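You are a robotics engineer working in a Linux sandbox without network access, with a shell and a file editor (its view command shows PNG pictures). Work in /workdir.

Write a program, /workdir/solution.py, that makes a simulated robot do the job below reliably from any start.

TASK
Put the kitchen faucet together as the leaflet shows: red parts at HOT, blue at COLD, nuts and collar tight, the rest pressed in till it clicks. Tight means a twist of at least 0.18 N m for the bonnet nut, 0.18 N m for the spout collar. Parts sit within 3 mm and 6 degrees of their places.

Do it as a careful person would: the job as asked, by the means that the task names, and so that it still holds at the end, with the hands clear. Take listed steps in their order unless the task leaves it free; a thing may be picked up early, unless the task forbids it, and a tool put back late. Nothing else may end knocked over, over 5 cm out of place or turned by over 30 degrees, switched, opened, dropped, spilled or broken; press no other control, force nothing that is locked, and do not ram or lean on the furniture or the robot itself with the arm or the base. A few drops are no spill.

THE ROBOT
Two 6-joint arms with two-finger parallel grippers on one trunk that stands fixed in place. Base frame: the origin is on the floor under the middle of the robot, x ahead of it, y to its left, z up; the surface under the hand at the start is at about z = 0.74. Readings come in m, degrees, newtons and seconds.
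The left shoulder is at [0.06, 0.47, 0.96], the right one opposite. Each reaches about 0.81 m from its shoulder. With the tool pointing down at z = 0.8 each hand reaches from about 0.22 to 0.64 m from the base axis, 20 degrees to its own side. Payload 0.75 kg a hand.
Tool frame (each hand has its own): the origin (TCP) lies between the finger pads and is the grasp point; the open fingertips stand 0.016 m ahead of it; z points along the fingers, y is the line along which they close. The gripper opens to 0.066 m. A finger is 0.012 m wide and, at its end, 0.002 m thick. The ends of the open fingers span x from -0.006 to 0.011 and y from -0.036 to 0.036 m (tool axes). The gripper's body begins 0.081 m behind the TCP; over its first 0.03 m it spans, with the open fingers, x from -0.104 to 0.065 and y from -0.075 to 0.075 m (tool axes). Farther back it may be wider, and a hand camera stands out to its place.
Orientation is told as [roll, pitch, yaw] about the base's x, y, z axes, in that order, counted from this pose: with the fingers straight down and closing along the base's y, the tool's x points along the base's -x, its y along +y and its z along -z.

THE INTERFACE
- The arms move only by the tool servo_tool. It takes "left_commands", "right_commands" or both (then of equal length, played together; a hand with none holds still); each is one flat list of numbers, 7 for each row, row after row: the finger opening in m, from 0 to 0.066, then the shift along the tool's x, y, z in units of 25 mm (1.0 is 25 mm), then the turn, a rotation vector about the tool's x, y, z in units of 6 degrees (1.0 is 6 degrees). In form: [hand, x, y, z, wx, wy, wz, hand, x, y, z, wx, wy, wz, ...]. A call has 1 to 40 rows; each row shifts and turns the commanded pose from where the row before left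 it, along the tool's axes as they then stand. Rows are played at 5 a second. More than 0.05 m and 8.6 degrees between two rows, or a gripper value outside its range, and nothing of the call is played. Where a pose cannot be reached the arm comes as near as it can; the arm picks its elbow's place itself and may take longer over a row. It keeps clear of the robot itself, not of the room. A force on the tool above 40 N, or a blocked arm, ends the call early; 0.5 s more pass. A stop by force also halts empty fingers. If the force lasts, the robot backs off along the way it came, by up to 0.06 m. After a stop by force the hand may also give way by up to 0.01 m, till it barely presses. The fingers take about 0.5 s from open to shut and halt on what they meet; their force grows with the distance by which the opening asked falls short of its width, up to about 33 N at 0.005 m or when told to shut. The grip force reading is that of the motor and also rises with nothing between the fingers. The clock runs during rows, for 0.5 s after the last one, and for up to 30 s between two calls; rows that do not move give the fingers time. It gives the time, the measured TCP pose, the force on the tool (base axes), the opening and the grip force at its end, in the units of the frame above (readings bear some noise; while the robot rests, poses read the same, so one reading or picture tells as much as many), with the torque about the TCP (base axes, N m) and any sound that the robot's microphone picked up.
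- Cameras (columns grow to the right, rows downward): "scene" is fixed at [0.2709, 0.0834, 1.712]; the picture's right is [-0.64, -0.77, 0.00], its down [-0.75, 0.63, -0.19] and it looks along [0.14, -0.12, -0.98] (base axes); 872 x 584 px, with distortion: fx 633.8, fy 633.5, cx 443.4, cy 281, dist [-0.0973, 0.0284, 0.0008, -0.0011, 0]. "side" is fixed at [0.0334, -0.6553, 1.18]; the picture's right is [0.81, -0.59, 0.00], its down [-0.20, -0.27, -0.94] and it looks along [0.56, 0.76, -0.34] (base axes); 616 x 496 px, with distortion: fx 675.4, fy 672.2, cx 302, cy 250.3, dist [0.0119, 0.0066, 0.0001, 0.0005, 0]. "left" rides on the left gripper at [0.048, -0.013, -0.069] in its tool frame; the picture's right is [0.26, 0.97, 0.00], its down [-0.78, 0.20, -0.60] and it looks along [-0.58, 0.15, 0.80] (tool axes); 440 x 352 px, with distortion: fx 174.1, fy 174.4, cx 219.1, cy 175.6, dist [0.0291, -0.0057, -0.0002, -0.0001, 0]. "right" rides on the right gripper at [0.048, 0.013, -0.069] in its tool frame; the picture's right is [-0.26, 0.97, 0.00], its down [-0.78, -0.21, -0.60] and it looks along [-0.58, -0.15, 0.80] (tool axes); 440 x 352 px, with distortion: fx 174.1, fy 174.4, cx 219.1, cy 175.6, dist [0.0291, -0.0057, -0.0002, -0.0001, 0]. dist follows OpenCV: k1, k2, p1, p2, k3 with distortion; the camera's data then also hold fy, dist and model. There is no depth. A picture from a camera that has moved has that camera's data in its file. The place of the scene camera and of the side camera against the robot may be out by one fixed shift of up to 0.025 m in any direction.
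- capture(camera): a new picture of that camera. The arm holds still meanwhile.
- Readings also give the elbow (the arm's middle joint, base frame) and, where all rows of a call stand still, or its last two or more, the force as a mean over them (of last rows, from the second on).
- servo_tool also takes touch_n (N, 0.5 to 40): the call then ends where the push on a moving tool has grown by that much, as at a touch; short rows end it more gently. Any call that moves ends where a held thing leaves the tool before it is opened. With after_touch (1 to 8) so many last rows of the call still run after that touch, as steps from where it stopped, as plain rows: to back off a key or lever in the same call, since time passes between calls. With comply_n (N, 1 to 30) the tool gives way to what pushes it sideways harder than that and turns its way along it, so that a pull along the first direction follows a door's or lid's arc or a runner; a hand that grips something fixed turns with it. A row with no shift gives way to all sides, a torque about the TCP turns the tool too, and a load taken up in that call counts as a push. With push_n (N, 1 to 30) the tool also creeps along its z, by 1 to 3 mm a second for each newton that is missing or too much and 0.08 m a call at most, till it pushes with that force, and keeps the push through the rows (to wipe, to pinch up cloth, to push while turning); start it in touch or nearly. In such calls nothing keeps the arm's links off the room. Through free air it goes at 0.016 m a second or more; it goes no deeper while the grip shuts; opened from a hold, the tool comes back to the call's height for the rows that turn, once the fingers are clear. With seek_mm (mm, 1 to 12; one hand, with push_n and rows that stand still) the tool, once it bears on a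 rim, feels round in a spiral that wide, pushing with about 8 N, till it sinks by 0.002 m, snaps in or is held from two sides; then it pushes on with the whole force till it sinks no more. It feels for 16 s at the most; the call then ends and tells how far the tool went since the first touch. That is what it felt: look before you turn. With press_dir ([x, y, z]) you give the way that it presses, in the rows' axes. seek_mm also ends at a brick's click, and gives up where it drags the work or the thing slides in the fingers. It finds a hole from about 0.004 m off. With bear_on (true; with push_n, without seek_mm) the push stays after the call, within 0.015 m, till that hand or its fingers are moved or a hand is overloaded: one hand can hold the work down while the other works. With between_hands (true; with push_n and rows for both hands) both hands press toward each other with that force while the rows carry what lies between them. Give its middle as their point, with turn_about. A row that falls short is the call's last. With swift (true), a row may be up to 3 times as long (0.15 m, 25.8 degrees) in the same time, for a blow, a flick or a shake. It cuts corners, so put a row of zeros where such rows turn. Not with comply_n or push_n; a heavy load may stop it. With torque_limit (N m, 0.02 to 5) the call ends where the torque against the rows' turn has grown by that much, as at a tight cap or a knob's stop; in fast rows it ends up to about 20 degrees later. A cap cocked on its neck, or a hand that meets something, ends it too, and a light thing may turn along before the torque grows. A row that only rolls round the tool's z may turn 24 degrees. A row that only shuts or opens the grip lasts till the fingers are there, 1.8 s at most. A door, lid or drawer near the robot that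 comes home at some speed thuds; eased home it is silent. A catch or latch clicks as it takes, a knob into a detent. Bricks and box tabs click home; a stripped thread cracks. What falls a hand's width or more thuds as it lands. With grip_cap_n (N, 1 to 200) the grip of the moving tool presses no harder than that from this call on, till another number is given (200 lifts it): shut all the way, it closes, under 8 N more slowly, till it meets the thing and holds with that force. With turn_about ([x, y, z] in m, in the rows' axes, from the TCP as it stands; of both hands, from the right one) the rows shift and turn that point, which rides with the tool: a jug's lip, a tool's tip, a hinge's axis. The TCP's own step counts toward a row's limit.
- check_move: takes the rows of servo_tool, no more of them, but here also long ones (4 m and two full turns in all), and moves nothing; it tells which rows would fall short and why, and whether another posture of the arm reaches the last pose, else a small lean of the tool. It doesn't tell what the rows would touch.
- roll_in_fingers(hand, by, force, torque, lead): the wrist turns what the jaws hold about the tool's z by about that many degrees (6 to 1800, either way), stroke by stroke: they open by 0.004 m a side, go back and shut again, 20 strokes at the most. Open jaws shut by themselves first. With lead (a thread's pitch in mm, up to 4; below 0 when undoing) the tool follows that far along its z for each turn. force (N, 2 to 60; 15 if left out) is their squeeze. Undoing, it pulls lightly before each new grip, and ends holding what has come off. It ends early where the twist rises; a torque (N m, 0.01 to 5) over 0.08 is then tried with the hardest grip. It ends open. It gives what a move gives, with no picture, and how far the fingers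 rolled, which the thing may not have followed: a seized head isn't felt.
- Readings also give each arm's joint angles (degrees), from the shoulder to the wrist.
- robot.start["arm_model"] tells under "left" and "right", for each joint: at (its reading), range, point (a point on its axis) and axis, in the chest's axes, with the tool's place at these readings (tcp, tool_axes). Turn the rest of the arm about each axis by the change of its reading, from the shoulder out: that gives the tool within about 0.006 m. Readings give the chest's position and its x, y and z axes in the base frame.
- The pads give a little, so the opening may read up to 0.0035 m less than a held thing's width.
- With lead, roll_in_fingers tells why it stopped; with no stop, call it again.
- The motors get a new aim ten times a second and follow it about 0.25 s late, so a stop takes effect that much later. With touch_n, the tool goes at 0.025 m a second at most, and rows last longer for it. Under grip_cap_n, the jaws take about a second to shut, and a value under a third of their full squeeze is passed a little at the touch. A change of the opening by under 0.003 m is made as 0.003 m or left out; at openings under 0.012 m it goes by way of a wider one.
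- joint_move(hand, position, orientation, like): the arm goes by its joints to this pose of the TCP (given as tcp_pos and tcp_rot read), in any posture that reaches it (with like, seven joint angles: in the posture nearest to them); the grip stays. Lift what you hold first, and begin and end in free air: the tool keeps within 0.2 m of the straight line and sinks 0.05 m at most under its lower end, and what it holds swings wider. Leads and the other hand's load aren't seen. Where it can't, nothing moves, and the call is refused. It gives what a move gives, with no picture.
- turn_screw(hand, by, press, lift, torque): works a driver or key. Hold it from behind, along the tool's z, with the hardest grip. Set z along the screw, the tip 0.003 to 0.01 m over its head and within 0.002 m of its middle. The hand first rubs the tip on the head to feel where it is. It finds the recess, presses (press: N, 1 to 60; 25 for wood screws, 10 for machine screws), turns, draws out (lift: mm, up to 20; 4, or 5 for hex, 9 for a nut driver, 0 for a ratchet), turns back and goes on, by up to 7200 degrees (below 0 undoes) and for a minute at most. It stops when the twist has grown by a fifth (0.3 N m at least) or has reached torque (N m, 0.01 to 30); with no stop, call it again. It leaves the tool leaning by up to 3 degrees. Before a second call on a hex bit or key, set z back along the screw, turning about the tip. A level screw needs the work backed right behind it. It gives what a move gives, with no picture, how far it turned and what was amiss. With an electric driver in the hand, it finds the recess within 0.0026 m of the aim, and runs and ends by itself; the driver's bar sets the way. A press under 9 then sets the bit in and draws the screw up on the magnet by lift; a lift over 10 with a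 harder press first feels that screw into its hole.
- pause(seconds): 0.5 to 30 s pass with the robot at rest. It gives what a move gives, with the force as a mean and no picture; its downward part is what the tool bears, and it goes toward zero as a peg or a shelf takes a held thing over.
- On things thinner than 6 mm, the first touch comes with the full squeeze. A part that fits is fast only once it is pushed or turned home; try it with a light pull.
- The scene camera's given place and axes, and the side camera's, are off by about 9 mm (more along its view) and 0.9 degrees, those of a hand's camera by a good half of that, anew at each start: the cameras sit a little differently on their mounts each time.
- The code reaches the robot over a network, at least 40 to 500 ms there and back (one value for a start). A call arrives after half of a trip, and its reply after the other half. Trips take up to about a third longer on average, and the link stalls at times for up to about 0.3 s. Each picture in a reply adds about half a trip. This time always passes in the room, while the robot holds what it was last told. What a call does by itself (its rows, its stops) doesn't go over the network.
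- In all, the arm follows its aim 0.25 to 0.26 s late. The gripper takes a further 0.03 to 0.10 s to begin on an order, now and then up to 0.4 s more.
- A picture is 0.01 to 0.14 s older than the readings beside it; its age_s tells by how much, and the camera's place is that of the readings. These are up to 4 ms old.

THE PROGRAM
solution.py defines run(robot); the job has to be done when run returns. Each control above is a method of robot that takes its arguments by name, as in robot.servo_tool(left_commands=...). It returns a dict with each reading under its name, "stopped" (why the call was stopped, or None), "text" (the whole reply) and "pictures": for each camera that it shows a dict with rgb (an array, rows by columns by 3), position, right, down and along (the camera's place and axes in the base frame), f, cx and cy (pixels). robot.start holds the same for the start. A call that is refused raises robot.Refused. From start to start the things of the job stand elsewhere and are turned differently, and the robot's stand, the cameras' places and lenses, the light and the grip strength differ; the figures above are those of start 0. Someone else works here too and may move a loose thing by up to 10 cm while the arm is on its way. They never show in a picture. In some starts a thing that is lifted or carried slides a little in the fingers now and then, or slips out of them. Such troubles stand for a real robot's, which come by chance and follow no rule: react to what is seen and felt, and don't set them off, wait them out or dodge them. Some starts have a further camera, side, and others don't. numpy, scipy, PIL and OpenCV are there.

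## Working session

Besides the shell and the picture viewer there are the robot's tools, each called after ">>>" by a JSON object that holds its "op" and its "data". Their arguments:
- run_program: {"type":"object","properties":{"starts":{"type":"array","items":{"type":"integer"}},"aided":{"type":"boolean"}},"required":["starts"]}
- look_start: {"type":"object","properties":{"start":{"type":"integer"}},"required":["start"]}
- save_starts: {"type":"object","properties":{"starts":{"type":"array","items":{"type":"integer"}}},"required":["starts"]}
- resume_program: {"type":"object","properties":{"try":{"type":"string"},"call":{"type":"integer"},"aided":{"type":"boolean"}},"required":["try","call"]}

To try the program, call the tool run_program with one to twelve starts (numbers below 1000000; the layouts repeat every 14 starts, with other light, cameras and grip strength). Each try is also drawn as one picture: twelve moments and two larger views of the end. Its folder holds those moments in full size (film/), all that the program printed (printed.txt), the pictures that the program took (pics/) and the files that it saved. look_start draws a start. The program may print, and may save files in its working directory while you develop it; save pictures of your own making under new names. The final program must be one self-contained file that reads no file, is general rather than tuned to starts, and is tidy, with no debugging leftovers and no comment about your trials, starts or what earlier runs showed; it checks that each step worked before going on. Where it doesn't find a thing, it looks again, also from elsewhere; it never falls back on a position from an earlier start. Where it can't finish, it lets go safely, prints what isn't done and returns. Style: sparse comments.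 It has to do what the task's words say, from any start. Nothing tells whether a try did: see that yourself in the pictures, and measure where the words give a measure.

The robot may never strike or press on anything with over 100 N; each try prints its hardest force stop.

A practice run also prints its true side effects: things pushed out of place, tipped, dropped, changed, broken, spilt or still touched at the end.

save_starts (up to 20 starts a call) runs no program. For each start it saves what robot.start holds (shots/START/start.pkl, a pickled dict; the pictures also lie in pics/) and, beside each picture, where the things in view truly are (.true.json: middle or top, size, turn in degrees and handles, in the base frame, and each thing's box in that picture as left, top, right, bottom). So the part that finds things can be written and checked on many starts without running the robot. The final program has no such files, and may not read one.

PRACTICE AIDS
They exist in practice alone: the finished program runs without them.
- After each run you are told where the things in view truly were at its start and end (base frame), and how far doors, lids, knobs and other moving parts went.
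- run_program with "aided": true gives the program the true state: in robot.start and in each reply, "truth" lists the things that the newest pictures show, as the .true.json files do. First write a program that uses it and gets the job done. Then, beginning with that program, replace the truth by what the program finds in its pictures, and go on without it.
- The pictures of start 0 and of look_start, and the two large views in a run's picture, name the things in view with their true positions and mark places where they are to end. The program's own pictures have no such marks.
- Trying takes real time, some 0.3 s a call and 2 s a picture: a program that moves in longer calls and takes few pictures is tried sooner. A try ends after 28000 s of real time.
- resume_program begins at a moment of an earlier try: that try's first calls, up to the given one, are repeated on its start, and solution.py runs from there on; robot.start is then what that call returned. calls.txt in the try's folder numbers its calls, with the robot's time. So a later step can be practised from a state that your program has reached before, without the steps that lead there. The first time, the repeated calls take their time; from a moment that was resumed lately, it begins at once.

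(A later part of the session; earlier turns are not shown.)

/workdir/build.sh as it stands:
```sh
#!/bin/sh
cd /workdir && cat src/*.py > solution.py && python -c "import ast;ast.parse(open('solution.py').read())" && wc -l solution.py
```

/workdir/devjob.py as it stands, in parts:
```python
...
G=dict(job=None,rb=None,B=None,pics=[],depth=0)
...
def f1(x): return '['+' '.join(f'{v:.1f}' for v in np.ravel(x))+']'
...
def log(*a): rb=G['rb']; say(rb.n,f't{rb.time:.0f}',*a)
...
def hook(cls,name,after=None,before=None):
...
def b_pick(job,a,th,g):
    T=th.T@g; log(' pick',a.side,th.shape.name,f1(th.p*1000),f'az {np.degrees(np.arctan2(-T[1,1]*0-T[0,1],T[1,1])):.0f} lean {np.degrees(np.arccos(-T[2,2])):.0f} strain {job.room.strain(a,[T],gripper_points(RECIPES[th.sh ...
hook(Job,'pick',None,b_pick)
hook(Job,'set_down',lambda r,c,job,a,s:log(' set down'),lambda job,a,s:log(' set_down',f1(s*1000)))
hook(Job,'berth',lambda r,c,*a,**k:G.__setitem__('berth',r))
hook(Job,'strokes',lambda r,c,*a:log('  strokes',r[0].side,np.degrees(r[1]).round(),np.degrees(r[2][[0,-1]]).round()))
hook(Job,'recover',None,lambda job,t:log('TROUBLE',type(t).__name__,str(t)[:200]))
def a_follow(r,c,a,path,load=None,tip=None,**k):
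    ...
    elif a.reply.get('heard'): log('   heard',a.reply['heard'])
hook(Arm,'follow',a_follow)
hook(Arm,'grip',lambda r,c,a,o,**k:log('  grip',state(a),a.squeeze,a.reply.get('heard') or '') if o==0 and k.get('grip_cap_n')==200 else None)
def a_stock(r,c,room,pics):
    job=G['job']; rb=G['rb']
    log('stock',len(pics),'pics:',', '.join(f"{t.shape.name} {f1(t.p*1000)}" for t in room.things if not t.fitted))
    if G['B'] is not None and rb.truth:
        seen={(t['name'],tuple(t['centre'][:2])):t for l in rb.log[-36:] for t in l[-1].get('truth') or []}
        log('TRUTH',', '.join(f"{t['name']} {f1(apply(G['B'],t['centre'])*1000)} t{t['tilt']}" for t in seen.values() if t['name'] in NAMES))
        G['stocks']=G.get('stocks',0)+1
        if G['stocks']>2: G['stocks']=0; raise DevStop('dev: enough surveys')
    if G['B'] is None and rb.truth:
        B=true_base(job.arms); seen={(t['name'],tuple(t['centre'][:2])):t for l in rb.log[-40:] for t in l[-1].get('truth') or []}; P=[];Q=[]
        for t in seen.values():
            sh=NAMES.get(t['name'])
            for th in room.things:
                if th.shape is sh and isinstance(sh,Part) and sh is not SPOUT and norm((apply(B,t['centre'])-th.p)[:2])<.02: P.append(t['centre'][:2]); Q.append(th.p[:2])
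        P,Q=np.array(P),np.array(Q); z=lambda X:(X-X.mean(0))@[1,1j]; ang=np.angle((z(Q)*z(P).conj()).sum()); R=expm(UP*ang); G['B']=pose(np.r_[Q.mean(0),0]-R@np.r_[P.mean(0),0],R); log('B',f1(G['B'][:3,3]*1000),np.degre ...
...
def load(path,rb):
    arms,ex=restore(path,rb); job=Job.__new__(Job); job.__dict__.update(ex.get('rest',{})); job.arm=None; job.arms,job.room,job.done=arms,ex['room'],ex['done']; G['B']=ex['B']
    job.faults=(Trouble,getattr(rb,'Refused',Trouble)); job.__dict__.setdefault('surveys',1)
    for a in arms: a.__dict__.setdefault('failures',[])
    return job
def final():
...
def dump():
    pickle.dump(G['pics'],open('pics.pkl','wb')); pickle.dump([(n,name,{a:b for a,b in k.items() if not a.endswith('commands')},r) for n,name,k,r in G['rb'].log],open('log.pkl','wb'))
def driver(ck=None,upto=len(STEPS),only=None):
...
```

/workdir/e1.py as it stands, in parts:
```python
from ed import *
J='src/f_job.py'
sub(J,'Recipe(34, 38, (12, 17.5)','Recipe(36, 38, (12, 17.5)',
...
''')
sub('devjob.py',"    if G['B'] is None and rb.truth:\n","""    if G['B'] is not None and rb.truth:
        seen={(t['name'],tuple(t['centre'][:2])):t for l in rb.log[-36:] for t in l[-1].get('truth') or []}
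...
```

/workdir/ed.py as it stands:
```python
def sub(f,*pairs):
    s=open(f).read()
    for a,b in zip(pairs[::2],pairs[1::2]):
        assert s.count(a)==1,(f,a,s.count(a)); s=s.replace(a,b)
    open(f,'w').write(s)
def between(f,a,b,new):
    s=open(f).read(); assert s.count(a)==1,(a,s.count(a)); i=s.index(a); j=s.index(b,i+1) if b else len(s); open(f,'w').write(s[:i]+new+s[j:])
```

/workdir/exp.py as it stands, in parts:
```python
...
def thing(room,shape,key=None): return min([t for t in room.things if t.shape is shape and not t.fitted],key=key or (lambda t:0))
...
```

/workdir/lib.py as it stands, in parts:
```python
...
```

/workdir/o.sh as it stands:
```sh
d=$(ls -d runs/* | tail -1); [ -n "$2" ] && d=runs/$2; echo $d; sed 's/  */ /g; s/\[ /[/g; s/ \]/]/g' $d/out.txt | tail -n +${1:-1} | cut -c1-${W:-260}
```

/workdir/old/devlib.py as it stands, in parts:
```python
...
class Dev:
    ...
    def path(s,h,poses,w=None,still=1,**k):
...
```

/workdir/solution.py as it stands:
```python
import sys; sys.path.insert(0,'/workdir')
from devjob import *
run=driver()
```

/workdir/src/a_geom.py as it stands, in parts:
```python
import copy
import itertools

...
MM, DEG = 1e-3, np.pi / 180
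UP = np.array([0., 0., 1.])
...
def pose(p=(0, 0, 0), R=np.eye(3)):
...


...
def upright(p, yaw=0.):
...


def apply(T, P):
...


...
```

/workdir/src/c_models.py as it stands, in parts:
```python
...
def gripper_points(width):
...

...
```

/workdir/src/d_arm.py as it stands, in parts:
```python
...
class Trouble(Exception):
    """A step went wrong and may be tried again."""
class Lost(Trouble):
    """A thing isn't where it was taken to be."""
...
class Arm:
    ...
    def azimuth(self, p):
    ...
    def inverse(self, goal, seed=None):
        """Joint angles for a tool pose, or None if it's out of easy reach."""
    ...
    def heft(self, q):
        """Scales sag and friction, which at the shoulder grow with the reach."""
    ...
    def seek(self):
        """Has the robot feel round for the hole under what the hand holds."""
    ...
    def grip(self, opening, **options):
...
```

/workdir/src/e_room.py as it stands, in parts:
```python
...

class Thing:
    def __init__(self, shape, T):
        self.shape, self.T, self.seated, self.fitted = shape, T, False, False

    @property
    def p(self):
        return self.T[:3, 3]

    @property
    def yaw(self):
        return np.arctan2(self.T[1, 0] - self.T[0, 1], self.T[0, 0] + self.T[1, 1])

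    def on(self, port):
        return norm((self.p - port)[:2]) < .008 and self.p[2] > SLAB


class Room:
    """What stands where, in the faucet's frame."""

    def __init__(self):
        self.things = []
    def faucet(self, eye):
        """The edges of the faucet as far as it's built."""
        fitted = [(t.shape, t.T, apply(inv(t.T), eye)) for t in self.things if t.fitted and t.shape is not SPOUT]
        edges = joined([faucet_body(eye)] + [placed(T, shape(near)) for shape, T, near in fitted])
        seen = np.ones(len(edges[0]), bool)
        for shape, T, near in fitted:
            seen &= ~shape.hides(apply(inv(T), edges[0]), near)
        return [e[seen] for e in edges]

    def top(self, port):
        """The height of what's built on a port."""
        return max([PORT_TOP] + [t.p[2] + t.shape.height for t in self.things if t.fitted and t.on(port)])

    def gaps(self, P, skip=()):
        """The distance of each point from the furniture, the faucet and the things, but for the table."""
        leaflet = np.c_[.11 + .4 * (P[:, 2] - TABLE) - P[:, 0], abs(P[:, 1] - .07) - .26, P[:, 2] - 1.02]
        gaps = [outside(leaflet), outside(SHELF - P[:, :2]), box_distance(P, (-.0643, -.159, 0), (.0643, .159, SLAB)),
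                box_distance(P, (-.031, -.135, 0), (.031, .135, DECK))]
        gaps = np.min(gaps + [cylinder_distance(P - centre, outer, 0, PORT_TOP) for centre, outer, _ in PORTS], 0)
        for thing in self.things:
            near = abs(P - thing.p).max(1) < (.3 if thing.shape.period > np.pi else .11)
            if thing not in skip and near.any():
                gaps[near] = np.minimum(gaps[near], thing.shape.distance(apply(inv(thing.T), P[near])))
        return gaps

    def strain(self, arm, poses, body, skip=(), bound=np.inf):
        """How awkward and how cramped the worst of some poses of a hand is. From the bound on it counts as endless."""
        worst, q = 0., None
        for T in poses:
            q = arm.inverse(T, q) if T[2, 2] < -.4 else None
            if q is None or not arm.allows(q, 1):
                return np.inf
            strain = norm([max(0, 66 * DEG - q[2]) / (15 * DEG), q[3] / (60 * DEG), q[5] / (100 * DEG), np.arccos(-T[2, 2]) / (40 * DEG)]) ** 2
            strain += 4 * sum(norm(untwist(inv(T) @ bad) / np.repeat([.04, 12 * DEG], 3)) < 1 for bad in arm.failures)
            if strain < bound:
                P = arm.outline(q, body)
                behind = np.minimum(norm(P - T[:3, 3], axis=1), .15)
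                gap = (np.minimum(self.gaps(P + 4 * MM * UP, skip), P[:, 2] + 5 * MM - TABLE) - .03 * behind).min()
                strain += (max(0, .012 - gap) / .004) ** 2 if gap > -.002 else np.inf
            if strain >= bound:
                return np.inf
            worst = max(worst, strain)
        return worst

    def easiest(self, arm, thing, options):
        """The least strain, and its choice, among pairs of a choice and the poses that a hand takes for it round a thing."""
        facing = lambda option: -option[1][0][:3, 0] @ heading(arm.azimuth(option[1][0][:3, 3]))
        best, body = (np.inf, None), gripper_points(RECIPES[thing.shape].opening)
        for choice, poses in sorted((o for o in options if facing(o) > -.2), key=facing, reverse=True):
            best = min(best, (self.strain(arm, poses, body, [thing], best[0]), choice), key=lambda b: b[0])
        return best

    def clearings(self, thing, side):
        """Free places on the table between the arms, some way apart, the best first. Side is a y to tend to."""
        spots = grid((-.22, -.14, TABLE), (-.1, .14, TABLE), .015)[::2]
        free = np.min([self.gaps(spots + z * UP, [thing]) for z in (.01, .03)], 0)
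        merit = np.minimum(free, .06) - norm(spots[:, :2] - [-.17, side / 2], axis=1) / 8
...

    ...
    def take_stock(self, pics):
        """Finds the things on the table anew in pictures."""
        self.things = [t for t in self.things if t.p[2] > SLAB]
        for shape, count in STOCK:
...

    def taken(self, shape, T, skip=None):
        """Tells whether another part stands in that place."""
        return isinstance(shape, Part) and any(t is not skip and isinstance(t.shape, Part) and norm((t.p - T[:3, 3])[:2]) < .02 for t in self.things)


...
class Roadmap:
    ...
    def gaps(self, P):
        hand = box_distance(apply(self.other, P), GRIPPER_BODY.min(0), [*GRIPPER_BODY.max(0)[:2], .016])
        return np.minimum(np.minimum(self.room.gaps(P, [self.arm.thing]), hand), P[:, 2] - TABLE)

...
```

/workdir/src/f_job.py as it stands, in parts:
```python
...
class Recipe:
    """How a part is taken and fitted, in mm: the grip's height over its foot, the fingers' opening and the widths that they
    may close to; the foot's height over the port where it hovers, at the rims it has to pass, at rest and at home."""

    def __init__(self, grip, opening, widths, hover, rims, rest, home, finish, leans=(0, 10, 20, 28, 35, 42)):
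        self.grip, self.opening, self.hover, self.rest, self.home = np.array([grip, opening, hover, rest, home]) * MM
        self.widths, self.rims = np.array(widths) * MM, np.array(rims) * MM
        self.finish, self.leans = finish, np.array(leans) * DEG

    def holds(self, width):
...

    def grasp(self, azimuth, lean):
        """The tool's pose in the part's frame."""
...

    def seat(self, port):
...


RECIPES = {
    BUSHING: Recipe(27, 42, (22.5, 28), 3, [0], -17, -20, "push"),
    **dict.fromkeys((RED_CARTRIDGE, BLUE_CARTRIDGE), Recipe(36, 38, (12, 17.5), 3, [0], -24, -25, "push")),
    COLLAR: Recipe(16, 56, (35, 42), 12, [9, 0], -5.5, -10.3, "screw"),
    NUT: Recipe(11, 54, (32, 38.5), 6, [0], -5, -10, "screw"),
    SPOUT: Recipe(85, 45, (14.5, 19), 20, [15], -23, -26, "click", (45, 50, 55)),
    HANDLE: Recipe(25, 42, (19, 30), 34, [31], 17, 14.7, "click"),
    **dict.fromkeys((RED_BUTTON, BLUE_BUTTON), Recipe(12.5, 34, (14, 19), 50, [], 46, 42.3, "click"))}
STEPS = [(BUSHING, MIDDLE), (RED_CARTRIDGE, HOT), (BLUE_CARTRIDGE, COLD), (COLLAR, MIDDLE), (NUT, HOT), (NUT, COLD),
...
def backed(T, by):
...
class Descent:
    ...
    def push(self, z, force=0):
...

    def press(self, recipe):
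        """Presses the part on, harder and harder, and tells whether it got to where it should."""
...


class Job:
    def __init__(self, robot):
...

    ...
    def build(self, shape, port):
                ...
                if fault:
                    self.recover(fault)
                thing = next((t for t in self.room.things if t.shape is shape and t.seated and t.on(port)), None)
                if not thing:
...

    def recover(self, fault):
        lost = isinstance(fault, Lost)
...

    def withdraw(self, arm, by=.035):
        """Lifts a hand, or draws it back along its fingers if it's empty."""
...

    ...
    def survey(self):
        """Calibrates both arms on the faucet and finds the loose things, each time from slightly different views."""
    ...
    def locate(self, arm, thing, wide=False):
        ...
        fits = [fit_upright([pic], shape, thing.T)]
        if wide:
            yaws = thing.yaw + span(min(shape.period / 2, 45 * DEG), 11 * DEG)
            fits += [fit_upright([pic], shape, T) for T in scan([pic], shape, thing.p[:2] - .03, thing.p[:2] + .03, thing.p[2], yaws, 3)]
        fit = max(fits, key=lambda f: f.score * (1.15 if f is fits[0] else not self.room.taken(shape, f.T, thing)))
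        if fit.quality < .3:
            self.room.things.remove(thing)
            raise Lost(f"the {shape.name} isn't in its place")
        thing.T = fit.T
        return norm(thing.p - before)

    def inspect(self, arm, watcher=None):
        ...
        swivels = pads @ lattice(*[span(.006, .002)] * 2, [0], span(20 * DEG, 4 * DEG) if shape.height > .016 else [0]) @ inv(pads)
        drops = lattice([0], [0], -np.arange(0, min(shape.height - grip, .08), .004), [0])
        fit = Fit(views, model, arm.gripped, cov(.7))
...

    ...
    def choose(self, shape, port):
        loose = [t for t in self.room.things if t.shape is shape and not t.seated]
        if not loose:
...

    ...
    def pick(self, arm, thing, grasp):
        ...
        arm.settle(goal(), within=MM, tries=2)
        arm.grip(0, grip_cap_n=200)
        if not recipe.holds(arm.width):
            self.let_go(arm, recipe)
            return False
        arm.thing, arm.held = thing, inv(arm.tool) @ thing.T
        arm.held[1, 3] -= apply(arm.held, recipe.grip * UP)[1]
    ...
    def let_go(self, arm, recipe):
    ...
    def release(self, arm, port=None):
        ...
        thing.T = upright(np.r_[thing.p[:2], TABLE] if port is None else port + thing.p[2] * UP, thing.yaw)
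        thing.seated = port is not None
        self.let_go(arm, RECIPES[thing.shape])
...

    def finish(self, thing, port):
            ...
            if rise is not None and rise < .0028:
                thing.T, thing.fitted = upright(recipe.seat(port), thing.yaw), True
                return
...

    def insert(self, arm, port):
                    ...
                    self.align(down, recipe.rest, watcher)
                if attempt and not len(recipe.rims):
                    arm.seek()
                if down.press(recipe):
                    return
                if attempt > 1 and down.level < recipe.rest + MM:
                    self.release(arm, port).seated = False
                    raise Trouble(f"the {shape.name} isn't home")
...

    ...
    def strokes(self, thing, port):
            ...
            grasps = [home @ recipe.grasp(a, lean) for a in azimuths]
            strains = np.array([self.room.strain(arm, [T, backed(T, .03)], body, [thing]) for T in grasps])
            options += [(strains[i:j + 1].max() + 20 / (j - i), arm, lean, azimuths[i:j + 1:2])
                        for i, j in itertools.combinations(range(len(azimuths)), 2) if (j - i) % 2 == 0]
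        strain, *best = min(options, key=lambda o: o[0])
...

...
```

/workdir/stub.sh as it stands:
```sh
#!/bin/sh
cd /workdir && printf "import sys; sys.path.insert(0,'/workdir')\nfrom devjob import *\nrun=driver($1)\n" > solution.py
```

View /workdir/v/a.png

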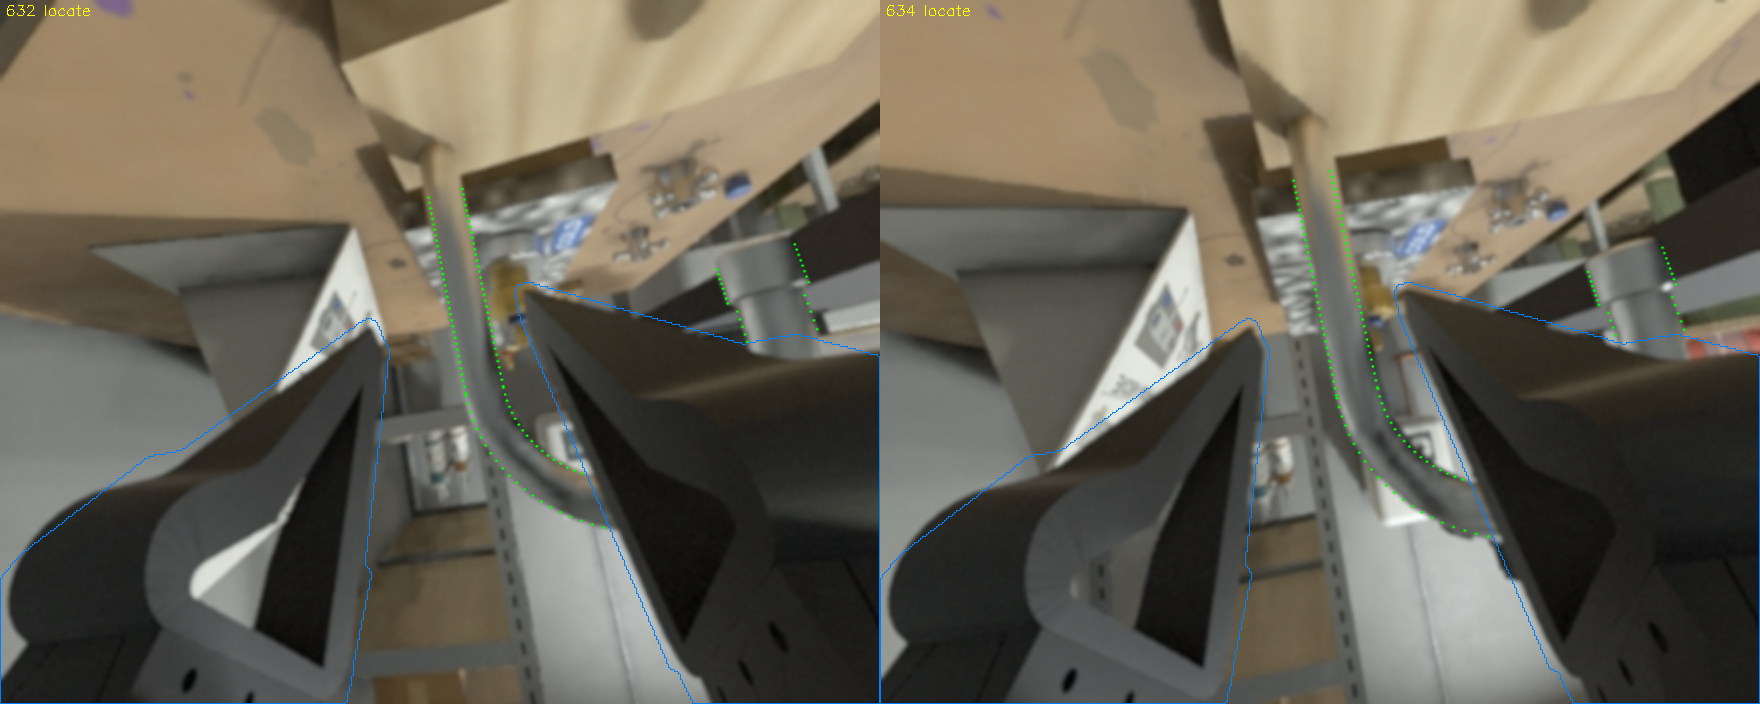

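```bash
cd /workdir && cat > t56.py <<'E'
from devjob import *
class R: pass
for run in sys.argv[1].split(','):
    job=load(f'runs/{run}/ck_5.pkl',R()); self=job; port=COLD; recipe=RECIPES[NUT]
    print(run,[f1(t.p*1000) for t in job.room.things if t.shape is SPOUT])
    home, body = pose(recipe.seat(port)), gripper_points(recipe.opening)
    for arm, lean in itertools.product(self.arms, recipe.leans):
        azimuths = arm.azimuth(port) + np.arange(60, -61, -10) * DEG
        grasps = [home @ recipe.grasp(a, lean) for a in azimuths]
        strains = np.array([self.room.strain(arm, [T, backed(T, .03)], body, []) for T in grasps])
        q=[arm.inverse(T) for T in grasps]
        if strains.min()<np.inf: print(arm.side[0],round(lean/DEG),' '.join(f'{s:5.1f}' for s in strains),'elbow',' '.join('--' if x is None else f'{x[2]/DEG:.0f}' for x in q[::3]))
E
python t56.py 029_start54,029_start53; grep -h "strokes" runs/029*/out.txt | awk '{print $4,$5,$6,$7,$8}' | tr '\n' ';'
```

```text
029_start54 ['[74.4 -193.5 742.0]']
r 0   6.2   6.3   6.3   6.4   6.5   6.5   6.5   7.0   7.2   6.5   7.4   9.8  10.9 elbow 35 34 33 34 35
r 10   9.1  11.3   inf  11.0   5.0   9.1   inf   inf   7.9   2.6   2.5   2.9   2.4 elbow 48 55 57 55 48
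r 20   inf   inf   inf   inf   inf   inf   inf   inf   inf   2.9   1.1   0.9   1.4 elbow 57 68 72 68 57
r 28   inf   inf   inf   inf   inf   inf   inf   inf   inf   3.4   1.2   1.3   1.5 elbow 62 77 82 77 62
r 35   inf   inf   inf   inf   inf   inf   inf   inf   inf   4.1   1.8   1.9   2.0 elbow 66 83 89 83 66
r 42   inf   inf   inf   inf   inf   inf   inf   inf   inf   5.1   2.7   2.7   2.8 elbow 69 89 96 89 69
029_start53 ['[-6.9 -239.4 741.7]']
l 42   inf   inf   inf   inf   inf   inf   4.0   inf   inf   inf   inf   inf   inf elbow -- -- 40 -- --
r 0   6.2   6.3   6.4   6.5   6.5   6.6   6.6   6.6   6.5   6.5   6.4   6.3   6.2 elbow 35 34 34 34 35
r 10   2.2   1.5   1.1   0.8   0.6   0.4   0.4   0.5   0.6   0.8   1.1   1.6   2.2 elbow 48 55 57 55 48
r 20   1.2   0.8   0.6   0.5   0.3   0.3   0.3   0.3   0.4   0.5   0.6   0.8   1.3 elbow 57 69 73 69 57
r 28   3.4   3.0   2.1   4.6   0.7   0.5   0.5   0.6   0.7   0.9   1.1   1.2   1.4 elbow 63 78 83 78 63
r 35   inf   inf   inf   inf   2.0   1.3   7.3   2.1   1.2   1.5   1.7   1.9   2.0 elbow 66 84 90 84 66
r 42   inf   inf   inf   inf   inf   inf   inf   3.4   2.3   2.5   2.6   2.7   2.7 elbow 69 89 96 89 69
right 28.0 [77. 17.] ;left 20.0 [ 11. -89.];right 10.0 [ 90. -10.];left 28.0 [-17. -77.] ;right 28.0 [76. 16.] ;left 20.0 [ 20. -100.];right 20.0 [ 89. -11.];right 10.0 [ 89. -11.];left 28.0 [-16. -76.] ;left 20.0 [ 11. -89.];right 0.0 [99. -1.] ;right 0.0 [99. -1.] ;right 0.0 [99. 39.] ;left 28.0 [-16. -76.] ;left 20.0 [ 11. -89.];right 20.0 [ 69. -11.];left 28.0 [-17. -77.] ;left 20.0 [ 20. -100.];right 10.0 [79. -1.] ;left 28.0 [-16. -76.] ;left 20.0 [ 11. -89.];right 10.0 [ 89. -11.];left 28.0 [-16. -76.] ;left 20.0 [ 21. -99.];right 10.0 [ 99. -21.];left 28.0 [-16. -76.] ;left 20.0 [ 11. -89.];right 0.0 [99. 59.]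 ;left 28.0 [-16. -76.] ;left 20.0 [ 11. -89.];right 10.0 [ 89. -11.];left 28.0 [-16. -76.] ;left 20.0 [ 21. -99.];right 10.0 [ 89. -11.];right 28.0 [77. 17.] ;left 20.0 [ 11. -89.];right 20.0 [100. -20.] ;left 28.0 [-16. -76.] ;left 20.0 [ 11. -89.];right 20.0 [ 89. -11.];
```

```bash
cd /workdir && mkdir -p old/src_029 && cp src/*.py old/src_029/ && cat > e2.py <<'E'
from ed import *
F='src/f_job.py'; E='src/e_room.py'
sub('src/a_geom.py','import copy\n','import contextlib\nimport copy\n')
sub(E,'''class Thing:
    def __init__(self, shape, T):
        self.shape, self.T, self.seated, self.fitted = shape, T, False, False
''','''LOOSE, HELD, SEATED, FITTED, LOST = range(5)


class Thing:
    def __init__(self, shape, T):
        self.shape, self.T, self.state = shape, T, LOOSE
''',
'''        return norm((self.p - port)[:2]) < .008 and self.p[2] > SLAB
''','''        return norm((self.p - port)[:2]) < .008 and self.p[2] > SLAB

    def lost(self):
        """The thing still counts as being in the way till stock is taken anew."""
        self.state = LOST
        return Lost(f"the {self.shape.name} isn't in its place")
''',
'if t.fitted and t.shape is not SPOUT]','if t.state == FITTED and t.shape is not SPOUT]',
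'if t.fitted and t.on(port)])','if t.state == FITTED and t.on(port)])',
'if thing not in skip and near.any():','if thing is not skip and thing.state != HELD and near.any():',
'def gaps(self, P, skip=()):','def gaps(self, P, skip=None):',
'def strain(self, arm, poses, body, skip=(), bound=np.inf):','def strain(self, arm, poses, body, skip=None, bound=np.inf):',
'body, [thing], best[0])','body, thing, best[0])',
'spots + z * UP, [thing])','spots + z * UP, thing)',
'self.room.gaps(P, [self.arm.thing])','self.room.gaps(P)',
'self.things = [t for t in self.things if t.p[2] > SLAB]','self.things = [t for t in self.things if t.state == HELD or t.state != LOST and t.p[2] > SLAB]',
'''        return isinstance(shape, Part) and any(t is not skip and isinstance(t.shape, Part) and norm((t.p - T[:3, 3])[:2]) < .02 for t in self.things)''',
'''        others = [t for t in self.things if t is not skip and t.state != HELD and isinstance(t.shape, Part)]
        return isinstance(shape, Part) and any(norm((t.p - T[:3, 3])[:2]) < .02 for t in others)''')
sub(F,'''may close to; the foot's height over the port where it hovers, at the rims it has to pass, at rest and at home."""''',
'''may close to; the foot's height over the port where it hovers, at the rims it has to pass, at rest and at home.
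    The force, in N, is the hardest that it's pressed with."""''',
'rest, home, finish, leans=(0, 10, 20, 28, 35, 42)):','rest, home, finish, force, leans=(0, 10, 20, 28, 35, 42)):',
'self.finish, self.leans = finish, np.array(leans) * DEG','self.finish, self.force, self.leans = finish, force, np.array(leans) * DEG',
'-17, -20, "push")','-17, -20, "push", 28)','-24, -25, "push")','-24, -25, "push", 20)','-10.3, "screw")','-10.3, "screw", 4)','-5, -10, "screw")','-5, -10, "screw", 4)',
'"click", (45','"click", 40, (45','14.7, "click")','14.7, "click", 40)','42.3, "click")','42.3, "click", 28)',
'self.recover(fault)','self.recover(fault, port)',
't.shape is shape and t.seated and t.on(port)','t.shape is shape and t.state == SEATED and t.on(port)',
'''            self.room.things.remove(thing)
            raise Lost(f"the {shape.name} isn't in its place")
        thing.T = fit.T
''','''            raise thing.lost()
        thing.T = fit.T
''',
'''        if wide:
            yaws''','''        if wide and shape is not SPOUT:
            yaws''',
'(1.15 if f is fits[0]','(1.4 if f is fits[0]',
'-np.arange(0, min(shape.height - grip, .08), .004), [0])','np.arange(.012 * (shape is SPOUT), -min(shape.height - grip, .08), -.004), [0])',
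't.shape is shape and not t.seated]','t.shape is shape and t.state == LOOSE]',
'''        arm.grip(0, grip_cap_n=200)
        if not recipe.holds(arm.width):
            self.let_go''','''        for squeeze in (7, 200):
            arm.grip(0, grip_cap_n=squeeze)
        if not recipe.holds(arm.width):
            self.let_go''',
'arm.thing, arm.held = thing, inv(arm.tool) @ thing.T','arm.thing, arm.held, thing.state = thing, inv(arm.tool) @ thing.T, HELD',
'''            self.let_go(arm, recipe)
            return False
        return True''','''            thing.state = LOOSE
            self.let_go(arm, recipe)
            return False
        return True''',
'thing.seated = port is not None','thing.state = LOOSE if port is None else SEATED',
'thing.T, thing.fitted = upright(recipe.seat(port), thing.yaw), True','thing.T, thing.state = upright(recipe.seat(port), thing.yaw), FITTED',
'''            self.room.things.remove(thing)
            raise Lost(f"the {thing.shape.name} isn't on the faucet")
        thing.seated = recipe.finish == "screw"
''','''            raise thing.lost()
        thing.state = SEATED if recipe.finish == "screw" else LOOSE
''',
'''                if attempt and not len(recipe.rims):
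                    arm.seek()
                if down.press(recipe):
                    return
''','''                if not len(recipe.rims) and not down.press(recipe, 8):
                    arm.seek()
                if down.press(recipe, recipe.force) or not recipe.holds(arm.width):
                    return
''',
'self.release(arm, port).seated = False','self.release(arm, port).state = LOOSE',
'body, [thing]) for T in grasps])','body, thing) for T in grasps])',
'''[(strains[i:j + 1].max() + 20 / (j - i), arm, lean, azimuths[i:j + 1:2])
                        for i, j in itertools.combinations(range(len(azimuths)), 2) if (j - i) % 2 == 0]''',
'''[(strains[i:j + 1].max() ** 1.5 + 20 / (j - i), arm, lean, np.linspace(azimuths[i], azimuths[j], (j - i + 3) // 2))
                        for i, j in itertools.combinations(range(len(azimuths)), 2) if j > i + 1]''',
'''                    self.room.things.remove(thing)
                    raise Lost(f"the {thing.shape.name} isn't on the faucet")
                raise Trouble(f"the fingers''','''                    raise thing.lost()
                raise Trouble(f"the fingers''')
between(F,'    def press(self, recipe):','class Job:','''    def press(self, recipe, most):
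        """Presses the part on, harder and harder, and tells whether it got to where it should."""
        depth = self.level
        with contextlib.suppress(Trouble):
            for force in range(4, most + 1, 4):
                if self.arm.sounds or recipe.finish == "push" and force > 18 and depth < recipe.home + MM:
                    break
                self.push(min(self.level, recipe.rest), force)
                depth = self.level
            self.push(depth)
        if recipe.finish == "click":
            return bool(self.arm.sounds)
        return depth < (recipe.rest if recipe.finish == "screw" else recipe.home) + .003


''')
between(F,'    def recover(self, fault):','    def withdraw(','''    def recover(self, fault, port):
        """Backs a hand out of a tight spot, and looks round if a thing has gone astray."""
        for arm in self.arms:
            if arm.thing and arm.width < .003:
                arm.thing.T = arm.tool @ arm.held
                if arm.thing.on(port):
                    self.release(arm, port)
                else:
                    fault, arm.thing = arm.thing.lost(), None
            if arm.thing or self.room.gaps(apply(arm.tool, gripper_points(arm.width))).min() < .01:
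                arm.failures.append(arm.tool)
                if not arm.thing:
                    arm.grip(max(arm.opening, arm.width + .012))
                self.withdraw(arm)
        if isinstance(fault, Lost) or any(t.state == LOST for t in self.room.things):
            self.survey()

''')
sub('devjob.py',"RECIPES[th.shape].opening),[th])","RECIPES[th.shape].opening),th)","lambda job,t:log('TROUBLE'","lambda job,t,p:log('TROUBLE'","if not t.fitted","if t.state!=FITTED",
"hook(Arm,'follow',a_follow)","""hook(Arm,'follow',a_follow)
hook(Arm,'follow',lambda r,c,a,path,load=None,tip=None,**k:G.setdefault('moves',[]).append(dict(n=G['rb'].n,side=a.side,q0=c[0],aim0=c[1],goal=path[-1],prev=path[-2] if len(path)>1 else c[0],rows=len(path),aim=a.aim,q=a.q,rub=a.rub,heft=a.heft(a.q),load=load is not None,held=a.thing.shape.name if a.thing else '',w=a.width)),lambda a,*x,**k:(a.q,a.aim))""",
"    pickle.dump(G['pics'],open('pics.pkl','wb'));","    pickle.dump(G.pop('moves',[]),open('moves.pkl','wb')); pickle.dump(G['pics'],open('pics.pkl','wb'));",
"    for a in arms: a.__dict__.setdefault('failures',[])","    for a in arms: a.__dict__.setdefault('failures',[])\n    for t in job.room.things: t.__dict__.setdefault('state',FITTED if t.__dict__.get('fitted') else LOOSE)",
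"hook(Job,'pick',None,b_pick)","hook(Job,'pick',None,b_pick)\nhook(Arm,'jump',None,lambda a,q:log('   STOP',str(a.reply['stopped'])[:110],a.reply.get('heard') or '') if a.reply.get('stopped') and 'sank' not in str(a.reply['stopped']) else None)")
E
python e2.py && grep -n "seated\|\.fitted" src/*.py; ./stub.sh "ck='/workdir/runs/029_start54/ck_10.pkl'"
```

```text
(no output)
```

>>> {"op": "resume_program", "data": {"try": "029_start54", "call": 863, "aided": true}}

```text
start 54: the program ran to its end; ended at 1660 s after 33 calls; force stops 1, the hardest at 40 N; side effects: none; picture: runs/030_start54/film.png
truly, at the start (base frame, m): red valve cartridge middle [0.406, 0.237, 0.772], turned -94.0 degrees; blue valve cartridge middle [0.461, 0.233, 0.772], turned -94.0 degrees; spout bushing middle [0.438, -0.242, 0.778], turned -85.0 degrees; bonnet nut middle [0.408, 0.13, 0.749], turned -92.0 degrees; bonnet nut middle [0.308, 0.009, 0.749], turned -58.0 degrees; cross handle middle [0.332, -0.084, 0.756], turned -102.0 degrees; cross handle middle [0.358, -0.189, 0.756], turned -73.0 degrees; red index button middle [0.511, 0.23, 0.76], turned -94.0 degrees; blue index button middle [0.556, 0.226, 0.76], turned -94.0 degrees; spout collar middle [0.409, -0.024, 0.752], turned -101.0 degrees; gooseneck spout middle [0.529, -0.2, 0.852], turned -85.0 degrees; cartridge board middle [0.478, 0.232, 0.749], turned -94.0 degrees; spout board middle [0.512, -0.219, 0.762], turned -85.0 degrees; faucet leaflet middle [0.727, 0.092, 0.873], turned -85.0 degrees
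truly, at the end (base frame, m): red valve cartridge middle [0.51, 0.102, 0.838], turned -110.0 degrees; blue valve cartridge middle [0.51, -0.102, 0.838], turned 175.0 degrees; bonnet nut middle [0.51, 0.102, 0.834], turned -129.0 degrees; bonnet nut middle [0.51, -0.102, 0.834], turned -122.0 degrees; cross handle middle [0.51, 0.102, 0.866], turned -89.0 degrees; cross handle middle [0.51, -0.102, 0.866], turned -88.0 degrees; red index button middle [0.51, 0.102, 0.885], turned -110.0 degrees; blue index button middle [0.51, -0.102, 0.885], turned -123.0 degrees; spout collar middle [0.51, 0.0, 0.837], turned -126.0 degrees; gooseneck spout middle [0.455, -0.001, 0.918], turned -89.0 degrees; cartridge board middle [0.475, 0.233, 0.749], turned -94.0 degrees; spout board middle [0.509, -0.221, 0.762], turned -85.0 degrees
done 11
```

```bash
cd /workdir && W=190 sh o.sh | head -30
```

```text
runs/030_start54
863 t0 STEP 10 blue button cpu 1
863 t0 pick right blue button [-166.3 6.8 740.0] az 60 lean 20 strain 0.4
864 t1609 way r 20 rows 64 nodes 18 edges 0.9s toll 0.2
866 t1615 locate reg[-0.1 0.2 -0.0] q 0.90 s 36 alt [0.1 0.0] d [-0.1 0.7 -0.0] | true-est [0.5 0.1 -0.0] yaw -19 tilt 0
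868 t1617 locate reg[0.0 -0.0 -0.0] q 0.93 s 37 alt [] d [-0.1 -0.0 -0.0] | true-est [0.5 0.1 -0.1] yaw -19 tilt 0
871 t1621 locate reg[-0.0 0.1 -0.0] q 0.92 s 37 alt [] d [0.1 -0.0 -0.0] | true-est [0.5 0.1 -0.1] yaw -19 tilt 0
873 t1625 grip r F[-3.0 -5.8 2.3] Mz -0.13 w 17.4 31.3 
876 t1629 inspect reg[-0.1 0.0 -0.0] q 0.96 s 22 d [-0.3 0.1 -0.3 -0.0 -0.1 0.0] w 17.4 foot[-167.1 7.6 -56.5] tilt[0.2 0.1] | true-est [0.4 -0.0 -0.5] yaw -19 tilt 0
876 t1629 way r 18 rows 51 nodes 29 edges 0.9s toll 0.4
878 t1636 inspect reg[-0.3 -0.9 0.6] q 0.79 s 18 d [-0.3 -0.0 0.6 -0.0 0.1 0.0] w 17.4 foot[0.5 0.3 62.2] tilt[-0.0 0.1] | true-est [1.1 0.2 -0.2] yaw -33 tilt 0
884 t1643 inspect reg[-0.2 -0.1 0.2] q 0.63 s 14 d [0.2 -0.0 0.0 0.0 0.0 -0.0] w 17.4 foot[-0.2 0.7 50.1] tilt[0.3 -0.2] | true-est [1.8 -0.1 -0.1] yaw -34 tilt 0
885 t1645 push 0 r F[1.8 1.9 4.1] Mz -0.07 w 17.4 foot[0.5 -0.8 46.5] tilt[-0.2 0.3] 
886 t1646 push 4 r F[2.7 3.1 7.0] Mz -0.04 w 17.4 foot[-1.2 -0.7 43.3] tilt[0.2 0.2] 
887 t1648 push 8 r F[-2.7 -1.8 7.2] Mz -0.04 w 17.4 foot[-1.0 -0.3 42.3] tilt[0.2 0.3] snap
888 t1649 push 0 r F[5.7 5.8 7.0] Mz -0.08 w 17.4 foot[-1.0 -0.2 42.2] tilt[0.1 0.1] 
889 t1651 push 0 r F[-6.7 -4.0 2.6] Mz 0.04 w 17.4 foot[-0.9 -0.3 42.2] tilt[0.1 0.2] 
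892 t1654 CHECK blue button reg[-0.1 0.2 -0.1] rise -0.4 q 0.56 yaw -29.8 | true-est [0.5 -0.4 -0.3] yaw -33 tilt 0
FINAL spout bushing 
FINAL red cartridge | true-est [0.1 0.4 0.0] yaw -20 tilt 0
FINAL blue cartridge | true-est [0.5 -0.4 0.0] yaw 265 tilt 0
FINAL spout collar | true-est [0.3 -0.0 0.3] yaw -36 tilt 0
FINAL bonnet nut | true-est [0.1 0.4 0.0] yaw -39 tilt 0
FINAL bonnet nut | true-est [0.5 -0.4 0.0] yaw -32 tilt 0
FINAL spout | true-est [1.8 -0.0 0.0] yaw 1 tilt 0
FINAL cross handle | true-est [0.1 0.4 0.3] yaw 1 tilt 0
FINAL cross handle | true-est [0.5 -0.4 0.3] yaw 2 tilt 0
FINAL red button | true-est [0.1 0.4 -0.3] yaw -20 tilt 0
FINAL blue button | true-est [0.5 -0.4 -0.3] yaw -33 tilt 0
896 t1659 END done 11 cpu 7
```

```bash
cd /workdir && ./build.sh
```

```text
1591 solution.py
```

>>> {"op": "run_program", "data": {"starts": [61]}}

```text
start 61: the program ran to its end; ended at 1528 s after 909 calls; force stops 1, the hardest at 40 N; side effects: none; picture: runs/031_start61/film.png
truly, at the start (base frame, m): red valve cartridge middle [0.399, 0.23, 0.772], turned -84.0 degrees; blue valve cartridge middle [0.453, 0.236, 0.772], turned -84.0 degrees; spout bushing middle [0.397, -0.251, 0.778], turned -88.0 degrees; bonnet nut middle [0.309, 0.246, 0.749], turned -77.0 degrees; bonnet nut middle [0.314, 0.146, 0.749], turned -72.0 degrees; cross handle middle [0.413, 0.045, 0.756], turned -101.0 degrees; cross handle middle [0.358, -0.063, 0.756], turned -107.0 degrees; red index button middle [0.503, 0.241, 0.76], turned -84.0 degrees; blue index button middle [0.548, 0.246, 0.76], turned -84.0 degrees; spout collar middle [0.331, 0.059, 0.752], turned -89.0 degrees; gooseneck spout middle [0.49, -0.213, 0.852], turned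 -88.0 degrees; spout board middle [0.473, -0.231, 0.762], turned -88.0 degrees; cartridge board middle [0.471, 0.238, 0.749], turned -84.0 degrees
truly, at the end (base frame, m): red valve cartridge middle [0.51, 0.101, 0.838], turned -97.0 degrees; blue valve cartridge middle [0.51, -0.102, 0.838], turned -165.0 degrees; spout bushing middle [0.51, 0.0, 0.829], turned -29.0 degrees; bonnet nut middle [0.51, 0.101, 0.834], turned -85.0 degrees; bonnet nut middle [0.51, -0.102, 0.834], turned -151.0 degrees; cross handle middle [0.51, 0.101, 0.866], turned 1.0 degrees; cross handle middle [0.51, -0.102, 0.866], turned -177.0 degrees; red index button middle [0.51, 0.101, 0.885], turned -115.0 degrees; blue index button middle [0.51, -0.102, 0.884], turned -127.0 degrees; spout collar middle [0.51, 0.0, 0.837], turned -115.0 degrees; gooseneck spout middle [0.455, 0.001, 0.918], turned -91.0 degrees; spout board middle [0.469, -0.235, 0.762], turned -88.0 degrees; cartridge board middle [0.468, 0.238, 0.749], turned -84.0 degrees
The faucet is together.
```

View /workdir/runs/031_start61/film.png

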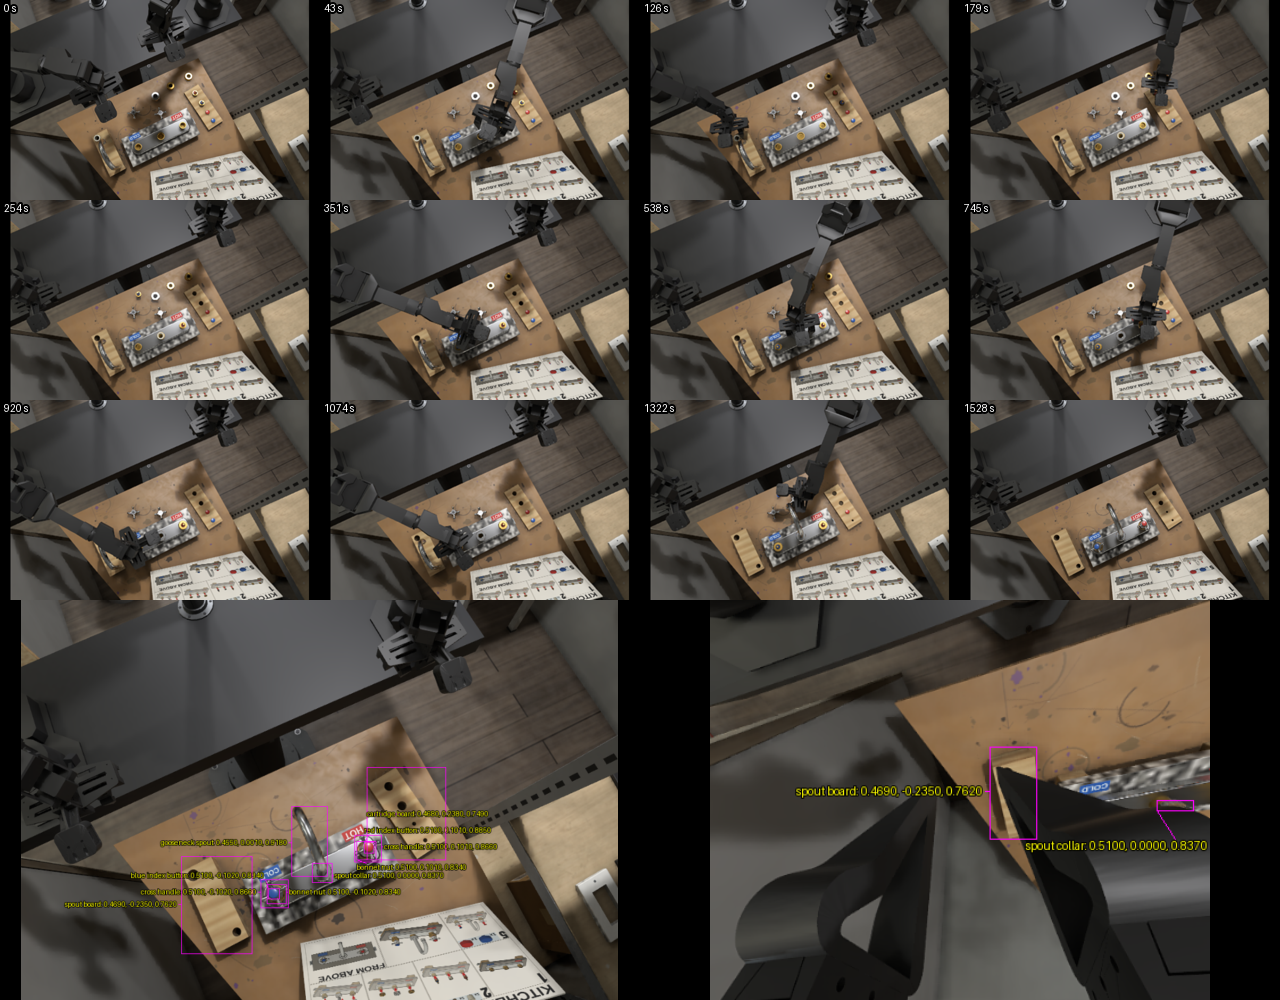

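```bash
cd /workdir && cp solution.py old/solution_031.py
./stub.sh
```

```text
(no output)
```

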